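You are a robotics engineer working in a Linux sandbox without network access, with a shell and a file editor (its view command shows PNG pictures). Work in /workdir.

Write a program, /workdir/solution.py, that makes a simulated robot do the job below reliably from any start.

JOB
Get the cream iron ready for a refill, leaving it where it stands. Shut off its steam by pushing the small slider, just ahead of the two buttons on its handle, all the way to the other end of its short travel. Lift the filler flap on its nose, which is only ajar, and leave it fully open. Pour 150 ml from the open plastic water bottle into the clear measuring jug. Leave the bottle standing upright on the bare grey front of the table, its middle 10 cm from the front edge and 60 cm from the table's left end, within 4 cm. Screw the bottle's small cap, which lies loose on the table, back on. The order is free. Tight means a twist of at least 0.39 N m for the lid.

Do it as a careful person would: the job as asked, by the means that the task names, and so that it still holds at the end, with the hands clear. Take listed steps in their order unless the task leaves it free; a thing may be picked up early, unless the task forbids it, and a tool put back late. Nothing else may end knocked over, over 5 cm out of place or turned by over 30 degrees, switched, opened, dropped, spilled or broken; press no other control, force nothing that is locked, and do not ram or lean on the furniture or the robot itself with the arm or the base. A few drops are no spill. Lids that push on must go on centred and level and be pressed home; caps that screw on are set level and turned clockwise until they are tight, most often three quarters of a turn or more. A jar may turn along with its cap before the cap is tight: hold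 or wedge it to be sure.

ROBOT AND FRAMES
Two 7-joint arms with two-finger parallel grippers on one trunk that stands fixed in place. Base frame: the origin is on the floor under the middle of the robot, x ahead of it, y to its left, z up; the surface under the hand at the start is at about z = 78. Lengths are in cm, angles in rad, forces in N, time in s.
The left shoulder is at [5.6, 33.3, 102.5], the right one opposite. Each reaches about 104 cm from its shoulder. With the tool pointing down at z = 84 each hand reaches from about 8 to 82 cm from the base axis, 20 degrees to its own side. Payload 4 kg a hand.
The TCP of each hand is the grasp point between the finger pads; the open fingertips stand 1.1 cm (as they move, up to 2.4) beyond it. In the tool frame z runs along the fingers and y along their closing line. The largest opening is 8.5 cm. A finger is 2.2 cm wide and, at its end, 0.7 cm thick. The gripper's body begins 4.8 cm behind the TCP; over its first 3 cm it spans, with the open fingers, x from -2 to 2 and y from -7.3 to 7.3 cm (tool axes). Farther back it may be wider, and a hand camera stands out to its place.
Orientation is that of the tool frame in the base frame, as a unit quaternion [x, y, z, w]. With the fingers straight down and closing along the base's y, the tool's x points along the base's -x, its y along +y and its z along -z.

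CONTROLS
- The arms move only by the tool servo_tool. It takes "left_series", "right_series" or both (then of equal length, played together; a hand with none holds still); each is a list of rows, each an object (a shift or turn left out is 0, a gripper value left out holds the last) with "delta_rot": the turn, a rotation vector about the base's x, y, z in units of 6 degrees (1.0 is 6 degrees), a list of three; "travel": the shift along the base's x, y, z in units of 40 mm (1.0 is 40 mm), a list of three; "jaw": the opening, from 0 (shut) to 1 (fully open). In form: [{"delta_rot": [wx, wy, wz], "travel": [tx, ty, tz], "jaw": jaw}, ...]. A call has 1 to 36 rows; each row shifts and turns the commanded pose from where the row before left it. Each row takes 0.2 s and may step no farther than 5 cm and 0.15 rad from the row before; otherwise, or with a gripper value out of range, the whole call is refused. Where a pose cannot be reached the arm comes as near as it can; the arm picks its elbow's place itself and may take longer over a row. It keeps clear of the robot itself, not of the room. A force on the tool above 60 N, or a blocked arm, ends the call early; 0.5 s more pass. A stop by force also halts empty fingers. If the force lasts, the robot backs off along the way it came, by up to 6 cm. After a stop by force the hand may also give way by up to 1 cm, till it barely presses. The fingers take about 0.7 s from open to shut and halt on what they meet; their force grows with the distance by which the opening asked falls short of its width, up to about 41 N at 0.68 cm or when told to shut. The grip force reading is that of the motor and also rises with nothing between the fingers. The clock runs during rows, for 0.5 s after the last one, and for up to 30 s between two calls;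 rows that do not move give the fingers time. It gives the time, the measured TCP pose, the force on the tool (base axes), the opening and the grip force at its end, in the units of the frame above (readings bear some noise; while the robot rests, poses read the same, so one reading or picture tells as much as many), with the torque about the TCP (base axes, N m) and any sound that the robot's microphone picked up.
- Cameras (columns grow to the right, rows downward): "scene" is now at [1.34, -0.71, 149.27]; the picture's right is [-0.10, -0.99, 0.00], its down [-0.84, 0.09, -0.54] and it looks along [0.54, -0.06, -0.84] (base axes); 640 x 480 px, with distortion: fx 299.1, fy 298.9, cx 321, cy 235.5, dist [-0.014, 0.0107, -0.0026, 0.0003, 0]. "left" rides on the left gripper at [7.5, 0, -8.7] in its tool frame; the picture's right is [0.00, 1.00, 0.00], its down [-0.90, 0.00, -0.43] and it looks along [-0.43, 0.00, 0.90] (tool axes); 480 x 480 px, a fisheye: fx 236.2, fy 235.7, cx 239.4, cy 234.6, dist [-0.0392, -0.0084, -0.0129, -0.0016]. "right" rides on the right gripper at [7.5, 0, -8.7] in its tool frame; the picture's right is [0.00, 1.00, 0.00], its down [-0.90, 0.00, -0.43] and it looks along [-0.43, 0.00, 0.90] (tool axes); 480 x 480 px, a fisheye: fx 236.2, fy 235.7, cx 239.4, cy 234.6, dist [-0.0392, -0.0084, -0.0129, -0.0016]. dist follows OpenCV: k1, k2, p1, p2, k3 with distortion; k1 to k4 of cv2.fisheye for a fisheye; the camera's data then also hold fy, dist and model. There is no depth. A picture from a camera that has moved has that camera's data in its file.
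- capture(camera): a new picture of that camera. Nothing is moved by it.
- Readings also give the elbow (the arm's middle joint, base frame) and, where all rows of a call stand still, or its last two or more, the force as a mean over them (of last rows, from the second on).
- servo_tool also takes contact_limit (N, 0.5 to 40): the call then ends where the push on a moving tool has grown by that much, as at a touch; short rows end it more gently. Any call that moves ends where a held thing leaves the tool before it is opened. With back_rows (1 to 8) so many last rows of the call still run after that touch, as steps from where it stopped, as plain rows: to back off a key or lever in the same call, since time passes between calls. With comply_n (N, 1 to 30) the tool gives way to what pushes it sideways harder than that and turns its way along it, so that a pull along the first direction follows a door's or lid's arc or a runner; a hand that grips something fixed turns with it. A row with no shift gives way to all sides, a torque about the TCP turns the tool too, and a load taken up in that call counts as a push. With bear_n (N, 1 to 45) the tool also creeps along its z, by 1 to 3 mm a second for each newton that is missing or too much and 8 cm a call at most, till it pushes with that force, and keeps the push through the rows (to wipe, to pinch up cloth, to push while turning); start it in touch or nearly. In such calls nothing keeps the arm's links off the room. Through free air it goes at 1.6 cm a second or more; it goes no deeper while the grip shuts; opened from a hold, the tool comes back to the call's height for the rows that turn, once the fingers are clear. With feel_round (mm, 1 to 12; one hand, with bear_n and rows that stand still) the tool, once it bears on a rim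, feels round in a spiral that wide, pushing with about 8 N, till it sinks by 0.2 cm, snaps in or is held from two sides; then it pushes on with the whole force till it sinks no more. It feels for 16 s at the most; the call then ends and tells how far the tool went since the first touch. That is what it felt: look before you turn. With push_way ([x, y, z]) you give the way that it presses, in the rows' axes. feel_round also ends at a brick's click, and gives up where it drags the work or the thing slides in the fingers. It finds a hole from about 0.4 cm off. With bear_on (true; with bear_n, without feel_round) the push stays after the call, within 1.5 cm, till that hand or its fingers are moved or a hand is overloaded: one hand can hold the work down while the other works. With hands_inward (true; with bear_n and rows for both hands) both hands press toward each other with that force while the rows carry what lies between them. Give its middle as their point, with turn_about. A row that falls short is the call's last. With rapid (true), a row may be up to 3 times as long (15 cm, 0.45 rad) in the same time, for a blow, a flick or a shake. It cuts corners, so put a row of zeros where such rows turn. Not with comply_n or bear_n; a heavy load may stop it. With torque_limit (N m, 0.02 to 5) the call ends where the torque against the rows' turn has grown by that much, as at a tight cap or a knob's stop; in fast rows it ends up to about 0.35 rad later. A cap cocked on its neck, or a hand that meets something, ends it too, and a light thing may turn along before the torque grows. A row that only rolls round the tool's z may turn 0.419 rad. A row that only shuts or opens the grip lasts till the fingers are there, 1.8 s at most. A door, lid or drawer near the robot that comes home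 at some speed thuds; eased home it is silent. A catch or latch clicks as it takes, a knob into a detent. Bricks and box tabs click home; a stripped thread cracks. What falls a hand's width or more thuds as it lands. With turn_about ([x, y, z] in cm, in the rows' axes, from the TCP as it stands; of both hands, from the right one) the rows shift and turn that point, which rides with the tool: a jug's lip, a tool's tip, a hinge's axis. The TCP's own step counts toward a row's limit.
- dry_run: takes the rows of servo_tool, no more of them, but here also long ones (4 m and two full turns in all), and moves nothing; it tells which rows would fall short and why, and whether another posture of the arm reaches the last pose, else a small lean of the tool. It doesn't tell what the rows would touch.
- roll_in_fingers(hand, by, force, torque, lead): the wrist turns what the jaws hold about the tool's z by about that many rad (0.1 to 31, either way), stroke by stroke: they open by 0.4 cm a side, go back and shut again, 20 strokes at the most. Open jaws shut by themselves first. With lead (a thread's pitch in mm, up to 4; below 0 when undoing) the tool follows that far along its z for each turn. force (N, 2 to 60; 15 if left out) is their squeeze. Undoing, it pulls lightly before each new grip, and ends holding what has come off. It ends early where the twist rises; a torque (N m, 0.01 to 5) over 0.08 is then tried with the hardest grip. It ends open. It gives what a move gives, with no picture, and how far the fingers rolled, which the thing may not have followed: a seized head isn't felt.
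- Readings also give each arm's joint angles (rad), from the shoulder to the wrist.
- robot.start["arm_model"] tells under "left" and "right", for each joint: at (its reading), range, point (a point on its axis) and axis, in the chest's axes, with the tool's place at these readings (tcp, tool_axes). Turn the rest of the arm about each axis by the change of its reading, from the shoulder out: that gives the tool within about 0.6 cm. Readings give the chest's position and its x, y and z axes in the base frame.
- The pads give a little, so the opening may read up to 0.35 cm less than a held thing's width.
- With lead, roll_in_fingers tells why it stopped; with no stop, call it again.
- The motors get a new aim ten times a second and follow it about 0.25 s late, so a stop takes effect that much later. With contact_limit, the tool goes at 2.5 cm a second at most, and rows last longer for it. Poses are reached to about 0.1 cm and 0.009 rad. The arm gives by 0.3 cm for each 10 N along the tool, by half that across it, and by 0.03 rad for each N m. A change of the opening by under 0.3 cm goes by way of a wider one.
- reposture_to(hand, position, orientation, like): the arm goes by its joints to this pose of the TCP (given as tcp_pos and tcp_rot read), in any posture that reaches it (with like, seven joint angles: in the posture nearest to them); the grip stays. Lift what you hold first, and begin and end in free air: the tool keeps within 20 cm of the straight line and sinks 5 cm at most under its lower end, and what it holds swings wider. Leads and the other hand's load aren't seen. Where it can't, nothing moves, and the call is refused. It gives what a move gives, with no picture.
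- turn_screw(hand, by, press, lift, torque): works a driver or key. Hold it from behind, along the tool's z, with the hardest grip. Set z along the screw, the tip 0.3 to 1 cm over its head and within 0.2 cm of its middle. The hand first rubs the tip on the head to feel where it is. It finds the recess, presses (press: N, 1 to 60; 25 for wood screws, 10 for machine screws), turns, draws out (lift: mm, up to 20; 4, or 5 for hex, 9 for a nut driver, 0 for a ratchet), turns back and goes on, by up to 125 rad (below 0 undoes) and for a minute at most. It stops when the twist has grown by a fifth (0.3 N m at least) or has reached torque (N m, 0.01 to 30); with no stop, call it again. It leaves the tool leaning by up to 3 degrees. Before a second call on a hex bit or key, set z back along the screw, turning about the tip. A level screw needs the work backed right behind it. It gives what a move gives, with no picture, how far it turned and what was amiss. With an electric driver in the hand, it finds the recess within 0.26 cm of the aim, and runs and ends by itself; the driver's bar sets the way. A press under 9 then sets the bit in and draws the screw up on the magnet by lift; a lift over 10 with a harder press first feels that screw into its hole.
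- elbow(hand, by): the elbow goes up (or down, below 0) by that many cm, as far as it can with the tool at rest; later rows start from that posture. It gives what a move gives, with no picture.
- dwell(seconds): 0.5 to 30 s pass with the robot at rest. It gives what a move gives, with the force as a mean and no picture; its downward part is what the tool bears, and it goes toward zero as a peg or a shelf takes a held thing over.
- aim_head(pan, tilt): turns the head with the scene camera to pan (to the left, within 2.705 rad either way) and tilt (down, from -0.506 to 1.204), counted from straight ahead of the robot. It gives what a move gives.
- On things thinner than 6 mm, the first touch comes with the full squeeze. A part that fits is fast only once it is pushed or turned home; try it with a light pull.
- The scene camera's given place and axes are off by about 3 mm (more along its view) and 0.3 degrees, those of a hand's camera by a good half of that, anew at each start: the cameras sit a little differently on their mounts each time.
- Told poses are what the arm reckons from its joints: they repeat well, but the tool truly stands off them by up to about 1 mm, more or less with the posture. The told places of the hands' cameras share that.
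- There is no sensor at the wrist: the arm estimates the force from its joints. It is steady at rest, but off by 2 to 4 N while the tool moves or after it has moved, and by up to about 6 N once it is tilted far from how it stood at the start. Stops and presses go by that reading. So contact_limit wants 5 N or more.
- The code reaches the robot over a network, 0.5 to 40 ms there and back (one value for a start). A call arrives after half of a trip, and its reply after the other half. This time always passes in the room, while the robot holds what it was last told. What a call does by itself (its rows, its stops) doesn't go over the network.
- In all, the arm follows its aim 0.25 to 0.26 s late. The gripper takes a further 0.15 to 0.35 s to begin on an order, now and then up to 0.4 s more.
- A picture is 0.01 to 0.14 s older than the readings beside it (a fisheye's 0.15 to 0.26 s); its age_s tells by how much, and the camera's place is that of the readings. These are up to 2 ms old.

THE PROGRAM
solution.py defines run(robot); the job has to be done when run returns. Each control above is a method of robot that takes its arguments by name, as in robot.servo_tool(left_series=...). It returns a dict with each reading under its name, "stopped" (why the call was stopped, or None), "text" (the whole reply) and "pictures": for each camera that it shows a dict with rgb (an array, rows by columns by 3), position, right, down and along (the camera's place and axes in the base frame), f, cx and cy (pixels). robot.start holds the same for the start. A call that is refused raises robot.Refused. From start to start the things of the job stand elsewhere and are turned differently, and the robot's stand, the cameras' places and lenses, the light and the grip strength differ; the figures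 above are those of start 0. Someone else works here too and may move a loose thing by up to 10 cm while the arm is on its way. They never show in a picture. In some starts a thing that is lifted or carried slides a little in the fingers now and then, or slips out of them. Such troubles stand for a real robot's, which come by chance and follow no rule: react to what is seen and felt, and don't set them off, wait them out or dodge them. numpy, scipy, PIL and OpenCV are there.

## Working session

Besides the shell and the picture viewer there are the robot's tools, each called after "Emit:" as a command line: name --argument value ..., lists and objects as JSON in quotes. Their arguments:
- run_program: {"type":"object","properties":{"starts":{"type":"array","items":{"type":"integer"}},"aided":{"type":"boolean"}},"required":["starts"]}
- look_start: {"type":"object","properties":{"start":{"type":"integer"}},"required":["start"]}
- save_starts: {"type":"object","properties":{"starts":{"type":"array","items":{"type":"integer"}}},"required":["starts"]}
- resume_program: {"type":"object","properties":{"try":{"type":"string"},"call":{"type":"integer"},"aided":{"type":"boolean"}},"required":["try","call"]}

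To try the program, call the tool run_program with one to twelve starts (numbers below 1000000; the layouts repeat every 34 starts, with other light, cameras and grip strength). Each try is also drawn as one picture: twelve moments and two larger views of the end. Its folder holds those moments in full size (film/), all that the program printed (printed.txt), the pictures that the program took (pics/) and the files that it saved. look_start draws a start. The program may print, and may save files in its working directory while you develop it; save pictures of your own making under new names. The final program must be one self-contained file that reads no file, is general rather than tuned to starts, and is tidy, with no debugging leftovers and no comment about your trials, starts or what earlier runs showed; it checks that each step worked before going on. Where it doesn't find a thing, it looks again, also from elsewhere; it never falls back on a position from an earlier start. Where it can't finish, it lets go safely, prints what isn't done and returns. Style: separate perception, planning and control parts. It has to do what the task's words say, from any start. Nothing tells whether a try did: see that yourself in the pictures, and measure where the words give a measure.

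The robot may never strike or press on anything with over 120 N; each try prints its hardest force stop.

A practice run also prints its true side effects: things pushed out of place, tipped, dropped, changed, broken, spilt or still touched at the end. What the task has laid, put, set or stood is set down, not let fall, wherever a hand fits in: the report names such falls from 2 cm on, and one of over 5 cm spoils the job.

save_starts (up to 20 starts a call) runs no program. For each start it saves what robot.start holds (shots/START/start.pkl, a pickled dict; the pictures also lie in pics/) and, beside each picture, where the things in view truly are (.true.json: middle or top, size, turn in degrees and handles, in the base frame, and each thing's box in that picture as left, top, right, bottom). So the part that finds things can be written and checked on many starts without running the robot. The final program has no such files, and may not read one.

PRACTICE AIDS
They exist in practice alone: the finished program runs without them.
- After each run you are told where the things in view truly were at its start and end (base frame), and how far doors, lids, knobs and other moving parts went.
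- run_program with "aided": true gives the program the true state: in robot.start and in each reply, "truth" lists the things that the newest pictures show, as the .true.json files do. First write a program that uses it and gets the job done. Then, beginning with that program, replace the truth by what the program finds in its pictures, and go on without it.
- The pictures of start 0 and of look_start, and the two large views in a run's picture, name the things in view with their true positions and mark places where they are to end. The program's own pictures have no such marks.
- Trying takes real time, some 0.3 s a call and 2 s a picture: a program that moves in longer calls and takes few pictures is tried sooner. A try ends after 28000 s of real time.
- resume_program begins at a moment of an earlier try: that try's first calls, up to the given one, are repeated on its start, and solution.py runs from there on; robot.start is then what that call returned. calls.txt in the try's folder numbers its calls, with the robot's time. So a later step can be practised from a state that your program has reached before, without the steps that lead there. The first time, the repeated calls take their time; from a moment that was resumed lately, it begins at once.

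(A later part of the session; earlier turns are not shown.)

```bash
cd /workdir && cat src/b_perception.py
```

```text
# ======================================================================================
# Perception: outlines of known things are fitted to the pictures
# ======================================================================================

class View:
    """One picture, its camera, and the maps that outlines are matched against."""

    def __init__(self, picture, pos=None):
        self.rgb = np.asarray(picture["rgb"], np.float32)
        self.pos = np.array(picture["position"]) if pos is None else pos
        self.axes = Rotation.from_matrix(np.column_stack([picture[k] for k in ("right", "down", "along")])).as_matrix()
        self.focal = np.array([picture["f"], picture.get("fy", picture["f"])])
        self.centre = np.array([picture["cx"], picture["cy"]])
        self.dist = np.array(picture.get("dist", np.zeros(5)), float)
        self.fisheye = picture.get("model") == "fisheye"
        self.cache = {}

    def carried(self, turn, start, end):
        """This view as if the camera and all that it shows had been turned and moved from `start` to `end`."""
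        view = copy.copy(self)
        view.pos, view.axes = end + turn @ (self.pos - start), turn @ self.axes
        return view

    def project(self, points):
        x, y, z = np.moveaxis(((points - self.pos) @ self.axes).astype(np.float32), -1, 0)
        k = self.dist.astype(np.float32)
        if self.fisheye:
            off = np.hypot(x, y) + 1e-9
            angle = np.minimum(np.arctan2(off, z), 1.25)
            square = angle * angle
            gain = angle * (1 + square * (k[0] + square * (k[1] + square * (k[2] + square * k[3])))) / off
            x, y = x * gain, y * gain
        else:
            x, y = (np.clip(v / np.maximum(z, 1e-3), -2, 2) for v in (x, y))
            square = x * x + y * y
            gain = 1 + square * (k[0] + square * (k[1] + square * k[4]))
            x, y = (x * gain + 2 * k[2] * x * y + k[3] * (square + 2 * x * x),
                    y * gain + 2 * k[3] * x * y + k[2] * (square + 2 * y * y))
        return np.stack([x, y], axis=-1) * self.focal.astype(np.float32) + self.centre.astype(np.float32)

    def shows(self, points):
        """Which of the points fall within the picture."""
        pixels = self.project(points)
        if self.fisheye:
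            return norm(pixels - self.centre) < 0.95 * self.focal[0]
        return ((pixels > 3) & (pixels < np.array(self.rgb.shape[1::-1]) - 4)).all(axis=-1)

    @staticmethod
    def pick(image, pixels):
        """The image's values at the pixels, zero outside."""
        count = pixels.size // 2
        grid = np.resize(pixels, (count // 1024 + 1, 1024, 2)).astype(np.float32)
        values = cv2.remap(image, grid, None, cv2.INTER_LINEAR)
        return values.reshape((-1,) + image.shape[2:])[:count].reshape(pixels.shape[:-1] + image.shape[2:])

    def map(self, name, blur):
        if (name, blur) not in self.cache:
            self.cache[name, blur] = MAPS[name](self.rgb, blur)
        return self.cache[name, blur]

    def sample(self, name, blur, points):
        return self.pick(self.map(name, blur), self.project(points))

    def slope(self, name, blur, most):
        """A map's gradient, with steps of more than `most` counting no more than that."""
        if (name, blur, most) not in self.cache:
            step = gradient(self.map(name, blur)) * 2.5 * np.hypot(blur, 0.7)
            self.cache[name, blur, most] = step / np.hypot(norm(step), most)[..., None]
        return self.cache[name, blur, most]

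    def trace(self, outline):
        """Pixels and directions in the picture of the pieces of an outline."""
        ends = self.project(outline)
        return ends.mean(axis=-2), unit(ends[..., 1, :] - ends[..., 0, :])

    def lines(self, outline, blur):
        """For each piece, from -1 to 1: how well an edge or line of the picture runs along it."""
        pixels, way = self.trace(outline)
        grain = self.pick(self.map("grain", blur), pixels)
        return grain[..., 0] * (way[..., 1] ** 2 - way[..., 0] ** 2) - grain[..., 1] * 2 * way[..., 0] * way[..., 1]

    def border(self, name, outline, blur, most):
        """For each piece, from -1 to 1: how much a map rises toward its left, as the camera sees it."""
        pixels, way = self.trace(outline)
        slope = self.pick(self.slope(name, blur, most), pixels)
        return slope[..., 0] * way[..., 1] - slope[..., 1] * way[..., 0]


def smooth(image, blur):
    return cv2.GaussianBlur(image, (0, 0), blur)


def gradient(image):
    return np.stack([cv2.Sobel(image, -1, 1, 0), cv2.Sobel(image, -1, 0, 1)], axis=-1) / 8


def brightness(rgb, blur):
    return np.log(smooth(rgb.mean(axis=2), blur) + 8)


def yellowness(rgb, blur):
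    red, green, blue = cv2.split(smooth(rgb, 0.6))
    return smooth((np.minimum(red, green * 1.2) - blue) / (np.maximum(red, green) + 25), blur)


def creaminess(rgb, blur):
    """Near 1 on pale, slightly yellow paint."""
    red, green, blue = cv2.split(smooth(rgb, 0.7))
    tint = (red - blue) / (red + 15)
    cream = np.clip((tint + 0.02) / 0.08, 0, 1) * np.clip((0.55 - tint) / 0.12, 0, 1)
    return smooth(cream * np.clip((red - 50) / 30, 0, 1) * np.clip((green / (red + 1) - 0.78) / 0.07, 0, 1), blur)


def grain(rgb, blur):
    """The direction across edges and lines as a doubled angle, with a length of up to 1."""
    dx, dy = np.moveaxis(gradient(np.log(smooth(rgb, 0.7) + 12)), -1, 0)
    xx, yy, xy = (smooth(v.mean(axis=2), blur) for v in (dx * dx, dy * dy, dx * dy))
    floor = 3 * np.quantile((xx + yy)[rgb.max(axis=2) > 25], 0.25) + 2e-5
    return np.stack([xx - yy, 2 * xy], axis=-1) / (xx + yy + floor)[..., None]


def spots(rgb, blur):
    """High on small round marks, dark or bright."""
    grey = smooth(rgb.mean(axis=2), 0.7)
    around = cv2.medianBlur(np.clip(grey * 2, 0, 255).astype(np.uint8), 15).astype(np.float32) / 2
    odd = np.minimum(np.abs(np.log((grey + 6) / (around + 6))), 0.35)
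    return smooth(odd, blur) - smooth(odd, 2.3 * blur)


MAPS = {"bright": brightness, "yellow": yellowness, "cream": creaminess, "grain": grain, "spots": spots}


def peak(score, centre, spans, steps):
    """The best point, and its score, of a grid that reaches `spans` from `centre`."""
    axes = [c + step * np.arange(-round(span / step), round(span / step) + 1) for c, span, step in zip(centre, spans, steps)]
    grid = np.stack(np.meshgrid(*axes, indexing="ij"), axis=-1).reshape(-1, len(axes))
    scores = np.concatenate([score(part) for part in np.array_split(grid, len(grid) // 1500 + 1)])
    return grid[np.argmax(scores)], float(scores.max())


def polish(score, centre, steps, rounds=4):
    """Climbs to the nearest peak with ever smaller steps."""
    steps = np.array(steps, float)
    for _ in range(rounds):
        for _ in range(6):
            last = np.array(centre)
            centre, best = peak(score, centre, steps, np.where(steps > 0, steps, 1))
            if np.allclose(centre, last):
                break
        steps /= 2
    return centre, best


def accepted(found, score, least):
    return found if score >= least else None


def pieces(points):
    """The pieces of a line through the points, as pairs of ends."""
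    return np.stack([points[..., :-1, :], points[..., 1:, :]], axis=-2)


def joined(*outlines):
    return np.concatenate(outlines, axis=-3)


def arc(view, foot, radius, height, start, end, count):
    """Part of a level circle over `foot`; its angles count from the side that faces the camera."""
    facing = heading_of(view.pos - foot)[..., None]
    return pieces(circle(foot + height * UP, radius, facing + np.linspace(start, end, count + 1)))


def flanks(view, foot, low, high, count):
    """Both sides of an upright round body between two (radius, height) pairs, with the body to their left."""
    radii, heights = np.linspace(low, high, count + 1).T
    away = view.pos - foot
    reach = norm(flat(away))[..., None] + 1e-6
    taper = (high[0] - low[0]) / (high[1] - low[1])
    swing = np.arccos(np.clip((radii + taper * (away[..., 2:] - heights)) / reach, -1, 1))
    right, left = (foot[..., None, :] + scaled(radii, bearing(heading_of(away)[..., None] + side * swing))
                   + scaled(heights, UP) for side in (1, -1))
    return joined(pieces(right), pieces(left[..., ::-1, :]))


def placed(shape, origin, heading):
    """A shape given in a thing's own axes, for each place and heading of the thing."""
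    points = origin[..., None, :] + shape.reshape(-1, 3) @ np.swapaxes(rotation(scaled(heading, UP)), -1, -2)
    return points.reshape(origin.shape[:-1] + shape.shape)


def on_table(xy):
    return vec(xy[..., 0], xy[..., 1], TABLE_TOP)


def search_table(views, match, area, least, step=1.0):
    """The foot that fits the views best within an area (centre, spans), if one view gives it at least `least`."""
    def score(blur):
        return lambda xy: sum(np.maximum(match(view, on_table(xy), blur), 0) ** 1.5 for view in views)
    spot, _ = peak(score(2.0), area[0][:2], area[1], [step] * 2)
    spot, _ = peak(score(1.0), spot, [1.5 * step] * 2, [step / 4] * 2)
    spot, _ = polish(score(1.0), spot, [step / 8] * 2, 2)
    best = max(match(view, on_table(spot[None]), 1.0)[0] for view in views)
    return accepted(on_table(spot), best, least)


# ----------------------------------------------------------------------------- hand cameras

# The holes in the links of the fully open fingers, in the tool frame.
FINGER_HOLES = np.array([(1.9, side * y, z) for side in (-1, 1) for y, z in ((3.024, -5.857), (2.451, -6.527))])


def find_mount(view, tcp, tool):
    """Where a hand's camera truly sits in its tool frame, from the holes in the open fingers; or None."""
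    def score(mounts):
        return view.sample("spots", 2.2, view.pos + (FINGER_HOLES - mounts[:, None]) @ tool.T).mean(axis=1)
    mount, _ = peak(score, (view.pos - tcp) @ tool, [0.84] * 3, [0.07] * 3)
    mount, best = polish(score, mount, [0.03] * 3, 2)
    return accepted(mount, best, 0.09)


# ------------------------------------------------------------------------------------ table

@dataclass
class Table:
    corner: np.ndarray    # front left corner of the top
    heading: float        # from the front edge toward the back

    def spot(self, back, right):
        return self.corner + back * bearing(self.heading) + right * bearing(self.heading - np.pi / 2)

    def front_area(self):
        return self.spot(21, TABLE_LENGTH / 2), (21, TABLE_LENGTH / 2)

    def back_area(self):
        return self.spot(50, TABLE_LENGTH / 2), (27, TABLE_LENGTH / 2 - 8)


def find_table(views):
    """The table from its front edge and left end, which part its bluish grey from the room; or None."""
    def fit(shape):
        def score(choices):
            edge = placed(shape, on_table(choices), choices[:, 2])
            total = 0.0
            for view in views:
                seen = view.shows(edge[..., 0, :])
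                match = view.lines(edge, 1.2) - view.border("yellow", edge, 1.5, 0.04)
                total = total + np.maximum((match * seen).sum(axis=1) / (seen.sum(axis=1) + 10), 0) ** 0.5
            return total / len(views)
        return score

    front = pieces(vec(0, np.linspace(50, -50, 51), 0))
    (x, _, heading), front_score = peak(fit(front), [30, 0, 0], [20, 0, 0.16], [0.25, 1, 0.008])
    end = pieces(vec(np.linspace(30, 1, 30), 0, 0))

    def end_score(lefts):
        corners = vec(x, 0, 0) + lefts * bearing(heading + np.pi / 2)
        return fit(end)(vec(corners[:, 0], corners[:, 1], heading))
    left, left_score = peak(end_score, [65], [35], [0.2])
    if min(front_score, left_score) < 0.35:
        return None
    return Table(on_table(vec(x, 0, 0) + left * bearing(heading + np.pi / 2)), heading)


# ----------------------------------------------------------------------------------- bottle

def find_bottle(views, area):
    """The foot of the standing bottle, or None."""
    def match(view, feet, blur):
        body = flanks(view, feet, (BOTTLE_RADIUS, 1), (BOTTLE_RADIUS, 13), 6)
        label = joined(*(arc(view, feet, BOTTLE_RADIUS, height, -1.3, 1.3, 5) for height in LABEL))
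        ring, around = (view.sample("yellow", blur / 2, circle(feet + height * UP, radius, ROUND[::4])).mean(axis=1)
                        for radius, height in ((RING_RADIUS, RING_HEIGHT), (RING_RADIUS + 1.2, RING_HEIGHT - 1)))
        return (view.lines(body, blur).mean(axis=1) + view.lines(label, blur).mean(axis=1)
                + np.clip(4 * (ring - around), -0.3, 0.6)) / 2.6
    return search_table(views, match, area, 0.5)


def band(view, feet, radius, height):
    """The near half of a short drum that is seen from the side."""
    return joined(arc(view, feet, radius, 0.0, -1.2, 1.2, 10), arc(view, feet, radius, height, 1.2, -1.2, 10),
                  flanks(view, feet, (radius, 0), (radius, height), 3))


def find_ring(view, guess, spans):
    """The middle of the bottle's yellow ring, seen from the side and near by; or None."""
    def score(blur):
        return lambda middles: view.border("yellow", band(view, middles - RING_WIDTH / 2 * UP, RING_RADIUS, RING_WIDTH),
                                           blur, 0.3).mean(axis=1)
    middle, _ = peak(score(2.0), guess, spans, [0.25, 0.25, 0.12])
    middle, best = polish(score(1.0), middle, [0.12, 0.12, 0.06])
    return accepted(middle, best, 0.4)


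def find_held_bottle(view, tcp):
    """The foot and axis of the bottle in fingers that close along y; or None."""
    ring = find_ring(view, tcp + (RING_HEIGHT - GRIP_HEIGHT) * UP, [3.0, 0.5, 2.5])
    if ring is None:
        return None
    upright = ring - RING_HEIGHT * UP
    ring_band = band(view, ring - RING_WIDTH / 2 * UP, RING_RADIUS, RING_WIDTH) - ring
    label_top = arc(view, upright, BOTTLE_RADIUS, LABEL[1], 0.9, -0.9, 16) - ring

    def score(choices):
        lean = rotation(vec(0, choices[:, 3], 0))
        at_ring, at_label = (choices[:, None, None, :3] + apply(lean[:, None, None], shape) for shape in (ring_band, label_top))
        return (view.border("yellow", at_ring, 1.0, 0.3).mean(axis=1)
                - view.border("bright", at_label, 1.2, 0.5).mean(axis=1))
    through_tcp = np.arctan2(ring[0] - tcp[0], ring[2] - tcp[2])
    choice, _ = peak(score, [*ring, through_tcp], [0, 0, 0, 0.06], [1, 1, 1, 0.003])
    choice, _ = polish(score, choice, [0.04, 0.04, 0.04, 0.004], 3)
    axis = rotation(vec(0, choice[3], 0)) @ UP
    return choice[:3] - RING_HEIGHT * axis, axis


def find_level(view, foot, lowest, highest):
    """The height of the water's bluish surface in the upright bottle, seen from near by and above; or None."""
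    def score(levels):
        middles, radii = foot + levels * UP, inner_radius(levels)[..., None]
        far = arc(view, middles, radii, 0.0, np.pi - 1.3, np.pi + 1.3, 40)
        near = arc(view, middles, radii, 0.0, -1.2, 1.2, 30)
        far, near = ((view.lines(edge, 1.2) - view.border("yellow", edge, 1.2, 0.04)).mean(axis=1) for edge in (far, near))
        return np.where(levels[:, 0] > LABEL[1] + 0.3, (far + near) / 2, far)
    level, best = peak(score, [(lowest + highest) / 2], [(highest - lowest) / 2], [0.02])
    return accepted(level[0], best, 0.55)


# -------------------------------------------------------------------------------------- jug

JUG_HANDLE = np.array([(6.5, 0, 13.3), (7.5, 0, 13.3), (8.5, 0, 13.2), (9.3, 0, 12.6)]
                      + [(9.6, 0, z) for z in np.linspace(11.5, 3, 6)])
JUG_SPOUT = np.array([(-5.5, 2.2, 14.5), (-6.1, 1.2, 14.5), (-7.0, 0.2, 14.5), (-7.0, -0.2, 14.5), (-6.1, -1.2, 14.5), (-5.5, -2.2, 14.5)])


def find_jug(views, area):
    """The foot of the jug, or None."""
    def match(view, feet, blur):
        outline = joined(arc(view, feet, JUG_RIM[0] - 0.1, JUG_RIM[1], -np.pi, np.pi, 20),
                         arc(view, feet, *JUG_BASE, -np.pi, np.pi, 16), flanks(view, feet, JUG_BASE, JUG_RIM, 6))
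        return view.lines(outline, blur).mean(axis=1)
    return search_table(views, match, area, 0.42)


def find_handle(views, foot):
    """The way that the jug's handle points, or None."""
    def score(headings):
        feet = np.tile(foot, (len(headings), 1))
        bar, spout = (placed(pieces(shape), feet, headings[:, 0]) for shape in (JUG_HANDLE, JUG_SPOUT))
        total = 0.0
        for view in views:
            aside = 0.5 * unit(np.cross(bar[..., 1:, :] - bar[..., :1, :], bar - view.pos))
            edges = joined(bar + aside, (bar - aside)[..., ::-1, :])
            total = total + (view.lines(joined(edges, spout), 1.0).mean(axis=1)
                             + view.border("bright", edges, 1.0, 0.1).mean(axis=1))
        return total / len(views)
    heading, best = peak(score, [0], [np.pi], [0.03])
    return accepted(heading[0], best, 0.3)


# -------------------------------------------------------------------------------------- cap

def drum_match(view, feet, radius, height, blur):
    """How well a yellow drum on each of the feet fits a picture from above."""
    outline = joined(arc(view, feet, radius, 0.0, -1.4, 1.4, 9), arc(view, feet, radius, height, 1.7, 2 * np.pi - 1.7, 9),
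                     flanks(view, feet, (radius, 0), (radius, height), 1))
    return view.border("yellow", outline, blur, 0.4).mean(axis=-1)


def find_cap(views, area):
    """The foot of the cap on the table, or None."""
    return search_table(views, lambda view, feet, blur: drum_match(view, feet, CAP_RADIUS, CAP_HEIGHT, blur), area, 0.45, 0.5)


def find_drum(view, radius, height, guess, spans):
    """The foot of the cap or of the ring, seen from above and near by; or None."""
    foot, _ = peak(lambda feet: drum_match(view, feet, radius, height, 2.0), guess, spans, [0.1] * 3)
    foot, best = polish(lambda feet: drum_match(view, feet, radius, height, 1.0), foot, 0.05 * np.sign(spans), 3)
    return accepted(foot, best, 0.2 if height < CAP_HEIGHT else 0.45)


# ------------------------------------------------------------------------------------- iron

# The iron's axes: x toward the nose, from the middle of the slider as it stands with the steam on.
IRON_HEIGHT = 13.5
IRON_SOLE = np.array([(9, 0), (4, 3), (0, 4.7), (-4, 5.7), (-10, 6.2), (-15, 5.8), (-20, 4.7)])
SLIDER_WAY, SLIDER_TRAVEL = np.array([np.cos(deg(25)), 0, -np.sin(deg(25))]), 0.8
HINGE = np.array([2.0, 0, -1.4])
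FLAP_AJAR, FLAP_OPEN = deg(-27), deg(54)    # the flap's slope


def both_sides(half):
    """A closed counter-clockwise outline from its left half, given from front to back."""
    half = np.array(half, float)
    return np.vstack([half, half[::-1] * [1, -1], half[:1]])


def plate(outline, origin, slope=0.0):
    return pieces(origin + vec(outline[:, 0] * np.cos(slope), outline[:, 1], outline[:, 0] * np.sin(slope)))


BUTTON = both_sides([(2.07, 0.2), (1.85, 0.55), (1.4, 0.8), (0.5, 0.92), (-0.5, 0.92), (-1.4, 0.85), (-1.85, 0.6), (-2.07, 0.2)])
FLAP = both_sides([(6.5, 0.3), (6.25, 0.85), (5.7, 1.3), (4.8, 1.55), (3.8, 1.72), (2.8, 1.8), (1.8, 1.82), (0.8, 1.75), (0.25, 1.4), (0.2, 0.5)])
SLIDER = both_sides([(0.62, 0.25), (0.55, 0.55), (0.2, 0.62), (-0.2, 0.62), (-0.55, 0.55), (-0.62, 0.25)])
BUTTONS = joined(*(plate(BUTTON, vec(-3.25, y, 0.33)) for y in (-1.03, 1.03)))
NOSE = joined(BUTTONS, plate(FLAP, HINGE, FLAP_AJAR))


@dataclass
class Iron:
    origin: np.ndarray
    heading: float
    exact: bool = False

    def spot(self, point):
        return self.origin + self.way(point)

    def way(self, direction):
        return apply(rotation(self.heading * UP), direction)


def find_iron(views, area):
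    """Roughly where the iron stands, from its cream body; or None."""
    sole = both_sides(IRON_SOLE)[:-1]
    inside = np.vstack([vec(-6 + (sole[:, 0] + 6) * long, sole[:, 1] * wide, z) for long, wide, z in
                        ((0.9, 0.8, -12), (0.8, 0.5, -8))] + [vec([5, 3, -2, -4, -18, -19], 0, [-3, -2, 0, 0, -1, -4])])
    outside = vec(-6 + (sole[:, 0] + 6) * 1.2, sole[:, 1] + 3 * np.sign(sole[:, 1]), -12)

    def score(blur):
        def rate(choices):
            origins = on_table(choices) + IRON_HEIGHT * UP + 6 * bearing(choices[:, 2])
            body, around = (placed(shape, origins, choices[:, 2]) for shape in (inside, outside))
            return np.mean([view.sample("cream", blur, body).mean(axis=1) - 0.6 * view.sample("cream", blur, around).mean(axis=1)
                            for view in views], axis=0)
        return rate
    choice, _ = peak(score(3.0), [*area[0][:2], 0], [*area[1], np.pi], [3, 3, np.pi / 8])
    choice, _ = peak(score(1.5), choice, [3, 3, np.pi], [1, 1, np.pi / 24])
    choice, best = polish(score(1.5), choice, [0.5, 0.5, 0.05], 2)
    return accepted(Iron(on_table(choice) + IRON_HEIGHT * UP + 6 * bearing(choice[2]), wrap(choice[2])), best, 0.35)


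def find_nose(views, guess, reach, shape=NOSE):
    """The iron from near by and above, by its pale yellow buttons and flap; or None."""
    def score(blur):
        def rate(choices):
            outline = placed(shape, choices[:, :3], choices[:, 3])
            return np.mean([(view.border("yellow", outline, blur, 0.15) + 0.5 * view.lines(outline, blur)).mean(axis=1)
                            for view in views], axis=0) - (choices[:, 2] - TABLE_TOP - IRON_HEIGHT) ** 2 * 0.2
        return rate
    choice, _ = peak(score(2.0), [*guess.origin, guess.heading], [reach, reach, 0, reach / 10], [0.3, 0.3, 1, 0.06])
    choice, best = polish(score(1.0), choice, [0.12, 0.12, 0.12, 0.02])
    return accepted(Iron(choice[:3], choice[3], True), best, 0.6)


def slider_travel(view, iron):
    """How far the slider stands forward of its rear end, or None."""
    def score(travels):
        outline = placed(plate(SLIDER, 0.3 * UP), iron.spot(travels * SLIDER_WAY), np.full(len(travels), iron.heading))
        return view.border("yellow", outline, 1.0, 0.2).mean(axis=1)
    travel, best = peak(score, [SLIDER_TRAVEL / 2], [0.8], [0.02])
    return accepted(travel[0], best, 0.35)


def flap_slope(view, iron):
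    """The flap's slope, seen from the side; or None."""
    def score(slopes):
        def cream(offset):
            along = np.linspace(2.5, 5.5, 8)
            points = HINGE + vec(along * np.cos(slopes) - offset * np.sin(slopes), 0, along * np.sin(slopes) + offset * np.cos(slopes))
            return view.sample("cream", 1.0, iron.spot(points)).mean(axis=1)
        return (cream(-0.3) + cream(0.3) - cream(-1.3) - cream(1.3)) / 2
    slope, best = peak(score, [0.2], [1.1], [0.01])
    return accepted(slope[0], best, 0.4)
```

```bash
cd /workdir && cat src/c_plan.py
```

```text
# ======================================================================================
# Planning: arm model, obstacles, and a search over families of routes
# ======================================================================================

class ArmModel:
    """Kinematics of one arm, for many postures at once."""

    TURN_WEIGHT = 30.0

    def __init__(self, hand, model, chest_pos, chest_axes):
        self.hand = hand
        self.zero = np.array(model["at"])
        self.low, self.high = np.array(model["range"]).T
        self.points = np.array(model["point"]) @ chest_axes + chest_pos
        self.axes = unit(np.array(model["axis"]) @ chest_axes)
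        self.tcp = np.array(model["tcp"]) @ chest_axes + chest_pos
        self.tool = Rotation.from_matrix((np.array(model["tool_axes"]) @ chest_axes).T).as_matrix()
        self.skew = np.cross(np.eye(3), self.axes[:, None, :])
        self.shoulder = self.points[1]

    def forward(self, postures):
        """TCP place, tool frame, and each joint's place and axis."""
        angle = (postures - self.zero)[..., None, None]
        turns = np.eye(3) + np.sin(angle) * self.skew + (1 - np.cos(angle)) * (self.skew @ self.skew)
        rot, place = turns[:, 0], np.tile(self.points[0], (len(postures), 1))
        places, axes = [place], [rot @ self.axes[0]]
        for i in range(1, 7):
            place = place + rot @ (self.points[i] - self.points[i - 1])
            places.append(place)
            axes.append(rot @ self.axes[i])
            rot = rot @ turns[:, i]
        tcp = place + rot @ (self.tcp - self.points[6])
        return tcp, rot @ self.tool, np.stack(places, axis=1), np.stack(axes, axis=1)

    def solve(self, pos, rot, postures, rounds):
        """Least joint motion toward the poses, as the servo does it; tells which got there."""
        for _ in range(rounds):
            tcp, tool, places, axes = self.forward(postures)
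            error = np.hstack([pos - tcp, self.TURN_WEIGHT * turn_between(tool, rot)])
            rates = np.concatenate([np.cross(axes, tcp[:, None] - places), self.TURN_WEIGHT * axes], axis=2)
            gram = np.swapaxes(rates, 1, 2) @ rates + np.eye(6)
            step = (rates @ np.linalg.solve(gram, error[..., None]))[..., 0]
            step *= np.minimum(1.0, 0.5 / (np.abs(step).max(axis=1) + 1e-9))[:, None]
            postures = np.clip(postures + step, self.low, self.high)
        return postures, norm(error) < 0.5

    def strain(self, postures):
        """Cost of being near a joint's end or near full stretch."""
        margin = np.minimum(postures - self.low, self.high - postures)
        margin[:, 3] = np.minimum(margin[:, 3] + 0.1, postures[:, 3] - 0.15)
        cost = (np.maximum(0.0, 0.35 - margin) ** 2).sum(axis=1) * 100
        return np.where(margin.min(axis=1) < 0.06, np.inf, cost)

    def spheres(self, postures, opening=8.5, load=None):
        """Centres and radii of spheres that cover the arm, then the hand, then its load."""
        tcp, tool, places, _ = self.forward(postures)
        links = np.einsum("sj,njk->nsk", LINK_SPHERES[:, :3], places[:, [1, 3, 5]])
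        side = opening / 2
        fingers = [(0, s * y, z, r) for s in (-1, 1) for y, z, r in
                   ((side + 0.3, 0.6, 1.3), (side + 1.0, -2.0, 1.7), (3.0 + side / 2, -5.5, 2.3))]
        carried = np.vstack([WRIST_SPHERES, fingers] + ([] if load is None else [load]))
        centres = tcp[:, None] + carried[:, :3] @ np.swapaxes(tool, 1, 2)
        return np.concatenate([links, centres], axis=1), np.r_[LINK_SPHERES[:, 3], carried[:, 3]]


# Weights of shoulder, elbow and wrist, and a radius.
LINK_SPHERES = np.array([(1 - t, t, 0, 5.5) for t in (0.35, 0.55, 0.75)] + [(0, 1, 0, 7.5)]
                        + [(0, 1 - t, t, 5.0) for t in (0.25, 0.5, 0.75)] + [(0, 0, 1, 6.8)])
# Tool frame: x, y, z and a radius. The last two are the palm and the hand camera.
WRIST_SPHERES = np.array([(0, 0, -24, 4.6), (0, 0, -18, 4.6), (5.5, -2.5, -16, 3.0), (5.5, 2.5, -16, 3.0),
                          (0, 0, -13, 4.2), (0, 0, -8.5, 3.8), (8.2, 0, -10.2, 2.8)])
FIRST_HAND_SPHERE = len(LINK_SPHERES) + len(WRIST_SPHERES) - 2


def cylinder(centre, radius, top):
    def distance(points):
        out = norm(points[..., :2] - centre[:2]) - radius
        above = points[..., 2] - top
        return np.hypot(np.maximum(out, 0), np.maximum(above, 0)) + np.minimum(np.maximum(out, above), 0)
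    return distance


def box(origin, heading, low, high):
    frame = rotation(heading * UP)

    def distance(points):
        local = (points - origin) @ frame
        out = np.maximum(np.array(low) - local, local - np.array(high))
        return norm(np.maximum(out, 0)) + np.minimum(out.max(axis=-1), 0)
    return distance


def balls(centres, radii):
    def distance(points):
        squared = (points ** 2).sum(-1)[..., None] - 2 * points @ centres.T + (centres ** 2).sum(-1)
        return (np.sqrt(np.maximum(squared, 0)) - radii).min(axis=-1)
    return distance


@dataclass
class Leg:
    """One straight piece of a route, given by the pose at its end."""
    pos: np.ndarray
    rot: np.ndarray
    near: tuple = ()          # things that the hand and its load are meant to come close to
    opening: float = 8.5
    load: np.ndarray = None   # spheres in the tool frame
    gone: tuple = ()          # things that have left their place by then


@dataclass
class Plan:
    hand: str
    choice: dict
    parts: list       # the legs of each stage
    postures: list    # at the end of each leg
    cost: float


@dataclass
class Trials:
    """Many plans for the first stages of a route."""
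    cost: np.ndarray
    choices: np.ndarray
    postures: np.ndarray
    parent: np.ndarray    # which plan for one stage less each continues

    def __getitem__(self, rows):
        return Trials(*(field[rows] for field in vars(self).values()))

    def __add__(self, other):
        return Trials(*map(np.concatenate, zip(vars(self).values(), vars(other).values())))


class Planner:
    """Finds, for one arm among named obstacles, routes and ways between postures.

    A route is a list of stages. A stage is the ranges of its choices, and a function that turns the
    leg before it and columns of choices into legs and a cost of its own.
    Routes begin at the present pose or above `clutter`, which covers all that may stand on the table;
    ways keep above it.
    """

    LEAST_GAP, GOOD_GAP = 0.8, 5.0
    FAILED = 1e4

    def __init__(self, arm, obstacles, clutter, posture, rng):
        self.arm, self.obstacles, self.clutter, self.posture, self.rng = arm, obstacles, clutter, posture, rng

    def gaps(self, postures, leg=Leg(None, None)):
        centres, radii = self.arm.spheres(postures, leg.opening, leg.load)
        gaps = np.full(centres.shape[:2], np.inf)
        for name, distance in self.obstacles:
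            if name not in leg.gone:
                end = FIRST_HAND_SPHERE if name in leg.near else None
                gaps[:, :end] = np.minimum(gaps[:, :end], distance(centres[:, :end]) - radii[:end])
        return gaps

    def headroom(self, postures):
        centres, radii = self.arm.spheres(postures)
        return (self.clutter(centres) - radii).min(axis=1)

    def cost(self, postures, leg, least):
        gaps = self.gaps(postures, leg)
        cost = (np.maximum(0.0, self.GOOD_GAP - gaps) ** 2).sum(axis=1) * 0.3 + self.arm.strain(postures)
        return np.where((gaps < least).any(axis=1), np.inf, cost)

    def trace(self, postures, legs, cost, tight):
        """The cost of following the legs from these postures, and the postures after each but the first.

        A failure costs more the sooner it comes. From a `tight` place, the first leg only must not get nearer to anything.
        """
        passed_by = np.empty((len(cost), 0, 7))
        live = np.flatnonzero(np.isfinite(cost))
        for index, (start, leg) in enumerate(zip(legs, legs[1:])):
            least = np.minimum(self.gaps(postures[:1], leg) - 0.3, self.LEAST_GAP) if tight and not index else self.LEAST_GAP
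            postures = postures.copy()
            shift, turn = leg.pos - start.pos, turn_between(start.rot, leg.rot)
            steps = int(max(norm(shift[live]).max(initial=0) / 3, norm(turn[live]).max(initial=0) / 0.2)) + 1
            worst = np.zeros(len(cost))
            for share in np.arange(1, steps + 1) / steps:
                if not len(live):
                    break
                moved, reached = self.arm.solve(start.pos[live] + share * shift[live],
                                                rotation(share * turn[live]) @ start.rot[live], postures[live], 3)
                here = np.where(reached, self.cost(moved, leg, least), np.inf)
                passed = np.isfinite(here)
                cost[live] += np.where(passed, 0.5 * norm(moved - postures[live]), self.FAILED * (1 + len(legs) - index - share))
                postures[live] = moved
                live = live[passed]
                worst[live] = np.maximum(worst[live], here[passed])
            cost += worst
            passed_by = np.concatenate([passed_by, postures[:, None]], axis=1)
        return cost, passed_by

    @staticmethod
    def lay_out(route, pose, choices):
        """The legs of each stage for rows of choices, led by the present pose; and the last stage's own cost."""
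        def spread(leg):
            return replace(leg, pos=np.broadcast_to(leg.pos, (len(choices), 3)), rot=np.broadcast_to(leg.rot, (len(choices), 3, 3)))
        parts, columns = [[pose and spread(Leg(*pose))]], iter(choices.T)
        for ranges, build in route:
            legs, cost = build(parts[-1][-1], **dict(zip(ranges, columns)))
            parts.append([spread(leg) for leg in legs])
        return parts, cost

    def extend(self, before, route, pose, hint, count):
        """Clear plans for the route, best first, from those for all but its last stage.

        Each round tries new choices, and varies the best ones so far.
        """
        ranges = route[-1][0]
        low, high = np.array(list(ranges.values()), float).T
        found, good_rounds, half = None, 0, count // 2
        for _ in range(8):
            parents = (len(before.cost) * self.rng.random(count) ** 2).astype(int)
            new = self.rng.uniform(low, high, (count, len(low)))
            seeds = self.rng.uniform([-2, -0.5, -2, 0.6, -3, -2, -3], [2, 1.6, 2, 2.4, 3, 2, 3], (count, 7))
            noise = self.rng.choice([0.015, 0.06], (half, 1)) * self.rng.normal(size=(half, len(low))) * (high - low)
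            if found is not None and len(found.cost):
                varied = found[(min(len(found.cost), 150) * self.rng.random(half) ** 2).astype(int)]
                parents[:half], new[:half] = varied.parent, varied.choices[:, -len(low):] + noise
                seeds[:half] = varied.postures[:, 1] + 0.25 * self.rng.normal(size=(half, 7))
            elif hint and all(name in hint for name in ranges):
                new[:half] = np.array([hint[name] for name in ranges]) + noise
            so_far = before[parents]
            choices = np.hstack([so_far.choices, np.clip(new, low, high)])
            parts, cost = self.lay_out(route, pose, choices)
            legs, cost, postures = parts[-2][-1:] + parts[-1], cost + so_far.cost, so_far.postures
            if legs[0] is None:
                legs = legs[1:]
                seeds, reached = self.arm.solve(legs[0].pos, legs[0].rot, seeds, 20)
                reached &= self.headroom(seeds) > 0
                cost += np.where(reached, self.cost(seeds, legs[0], self.LEAST_GAP), np.inf) + 0.5 * norm(seeds - self.posture)
                postures = np.concatenate([postures, seeds[:, None]], axis=1)
            cost, passed_by = self.trace(postures[:, -1], legs, cost, pose is not None and len(route) == 1)
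            trials = Trials(cost, choices, np.concatenate([postures, passed_by], axis=1), parents)
            found = trials if found is None else found + trials
            found = found[np.argsort(found.cost)[:np.isfinite(found.cost).sum()]]
            good_rounds += bool((found.cost < self.FAILED).any())
            if good_rounds == 3:
                break
        return found[found.cost < self.FAILED]

    def search(self, route, pose=None, hint=None, count=500):
        """The best plan for a route, from the present pose if that is given, or None."""
        trials = Trials(np.zeros(1), np.empty((1, 0)), self.posture[None, None], np.zeros(1, int))
        for depth in range(len(route)):
            trials = self.extend(trials, route[:depth + 1], pose, hint, count)
            if not len(trials.cost):
                return None
        parts = [[replace(leg, pos=leg.pos[0], rot=leg.rot[0]) for leg in legs]
                 for legs in self.lay_out(route, pose, trials.choices[:1])[0][1:]]
        names = [name for ranges, _ in route for name in ranges]
        return Plan(self.arm.hand, dict(zip(names, trials.choices[0])), parts, list(trials.postures[0, 1:]), trials.cost[0])

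    def way_to(self, goal):
        """Postures to pass on a clear way to `goal` by the joints, or None."""
        def room(postures):
            return np.stack([self.gaps(postures).min(axis=1), self.headroom(postures) + 2.0], axis=1)

        start, count = self.posture, 200
        start_room, goal_room = room(np.array([start, goal])) - 0.3
        shares = np.linspace(0, 1, 15)[:, None]
        for spread in (0.0, 0.3, 0.3, 0.6, 0.6, 1.0, 1.0, 1.4):
            tries = count if spread else 1
            vias = start + (self.rng.uniform(0, 0.5, (tries, 1, 1)) + np.array([[0], [0.5]])) * (goal - start)
            vias += spread * (self.rng.normal(size=(tries, 1, 7)) * 0.7 + self.rng.normal(size=(tries, 2, 7)) * 0.4)
            vias = np.clip(vias, self.arm.low + 0.1, self.arm.high - 0.1)
            stops = np.concatenate([np.tile(start, (tries, 1, 1)), vias, np.tile(goal, (tries, 1, 1))], axis=1)
            passed = (stops[:, :-1, None] + shares * np.diff(stops, axis=1)[:, :, None]).reshape(-1, 7)
            wanted = np.minimum(start_room + 6 * norm(passed - start)[:, None], goal_room + 6 * norm(passed - goal)[:, None])
            clear = (room(passed) >= np.minimum(wanted, self.GOOD_GAP)).reshape(tries, -1).all(axis=1)
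            if clear.any():
                lengths = np.where(clear, norm(np.diff(stops, axis=1)).sum(axis=1), np.inf)
                return list(stops[np.argmin(lengths), 1:]) if spread else [goal]
        return None
```

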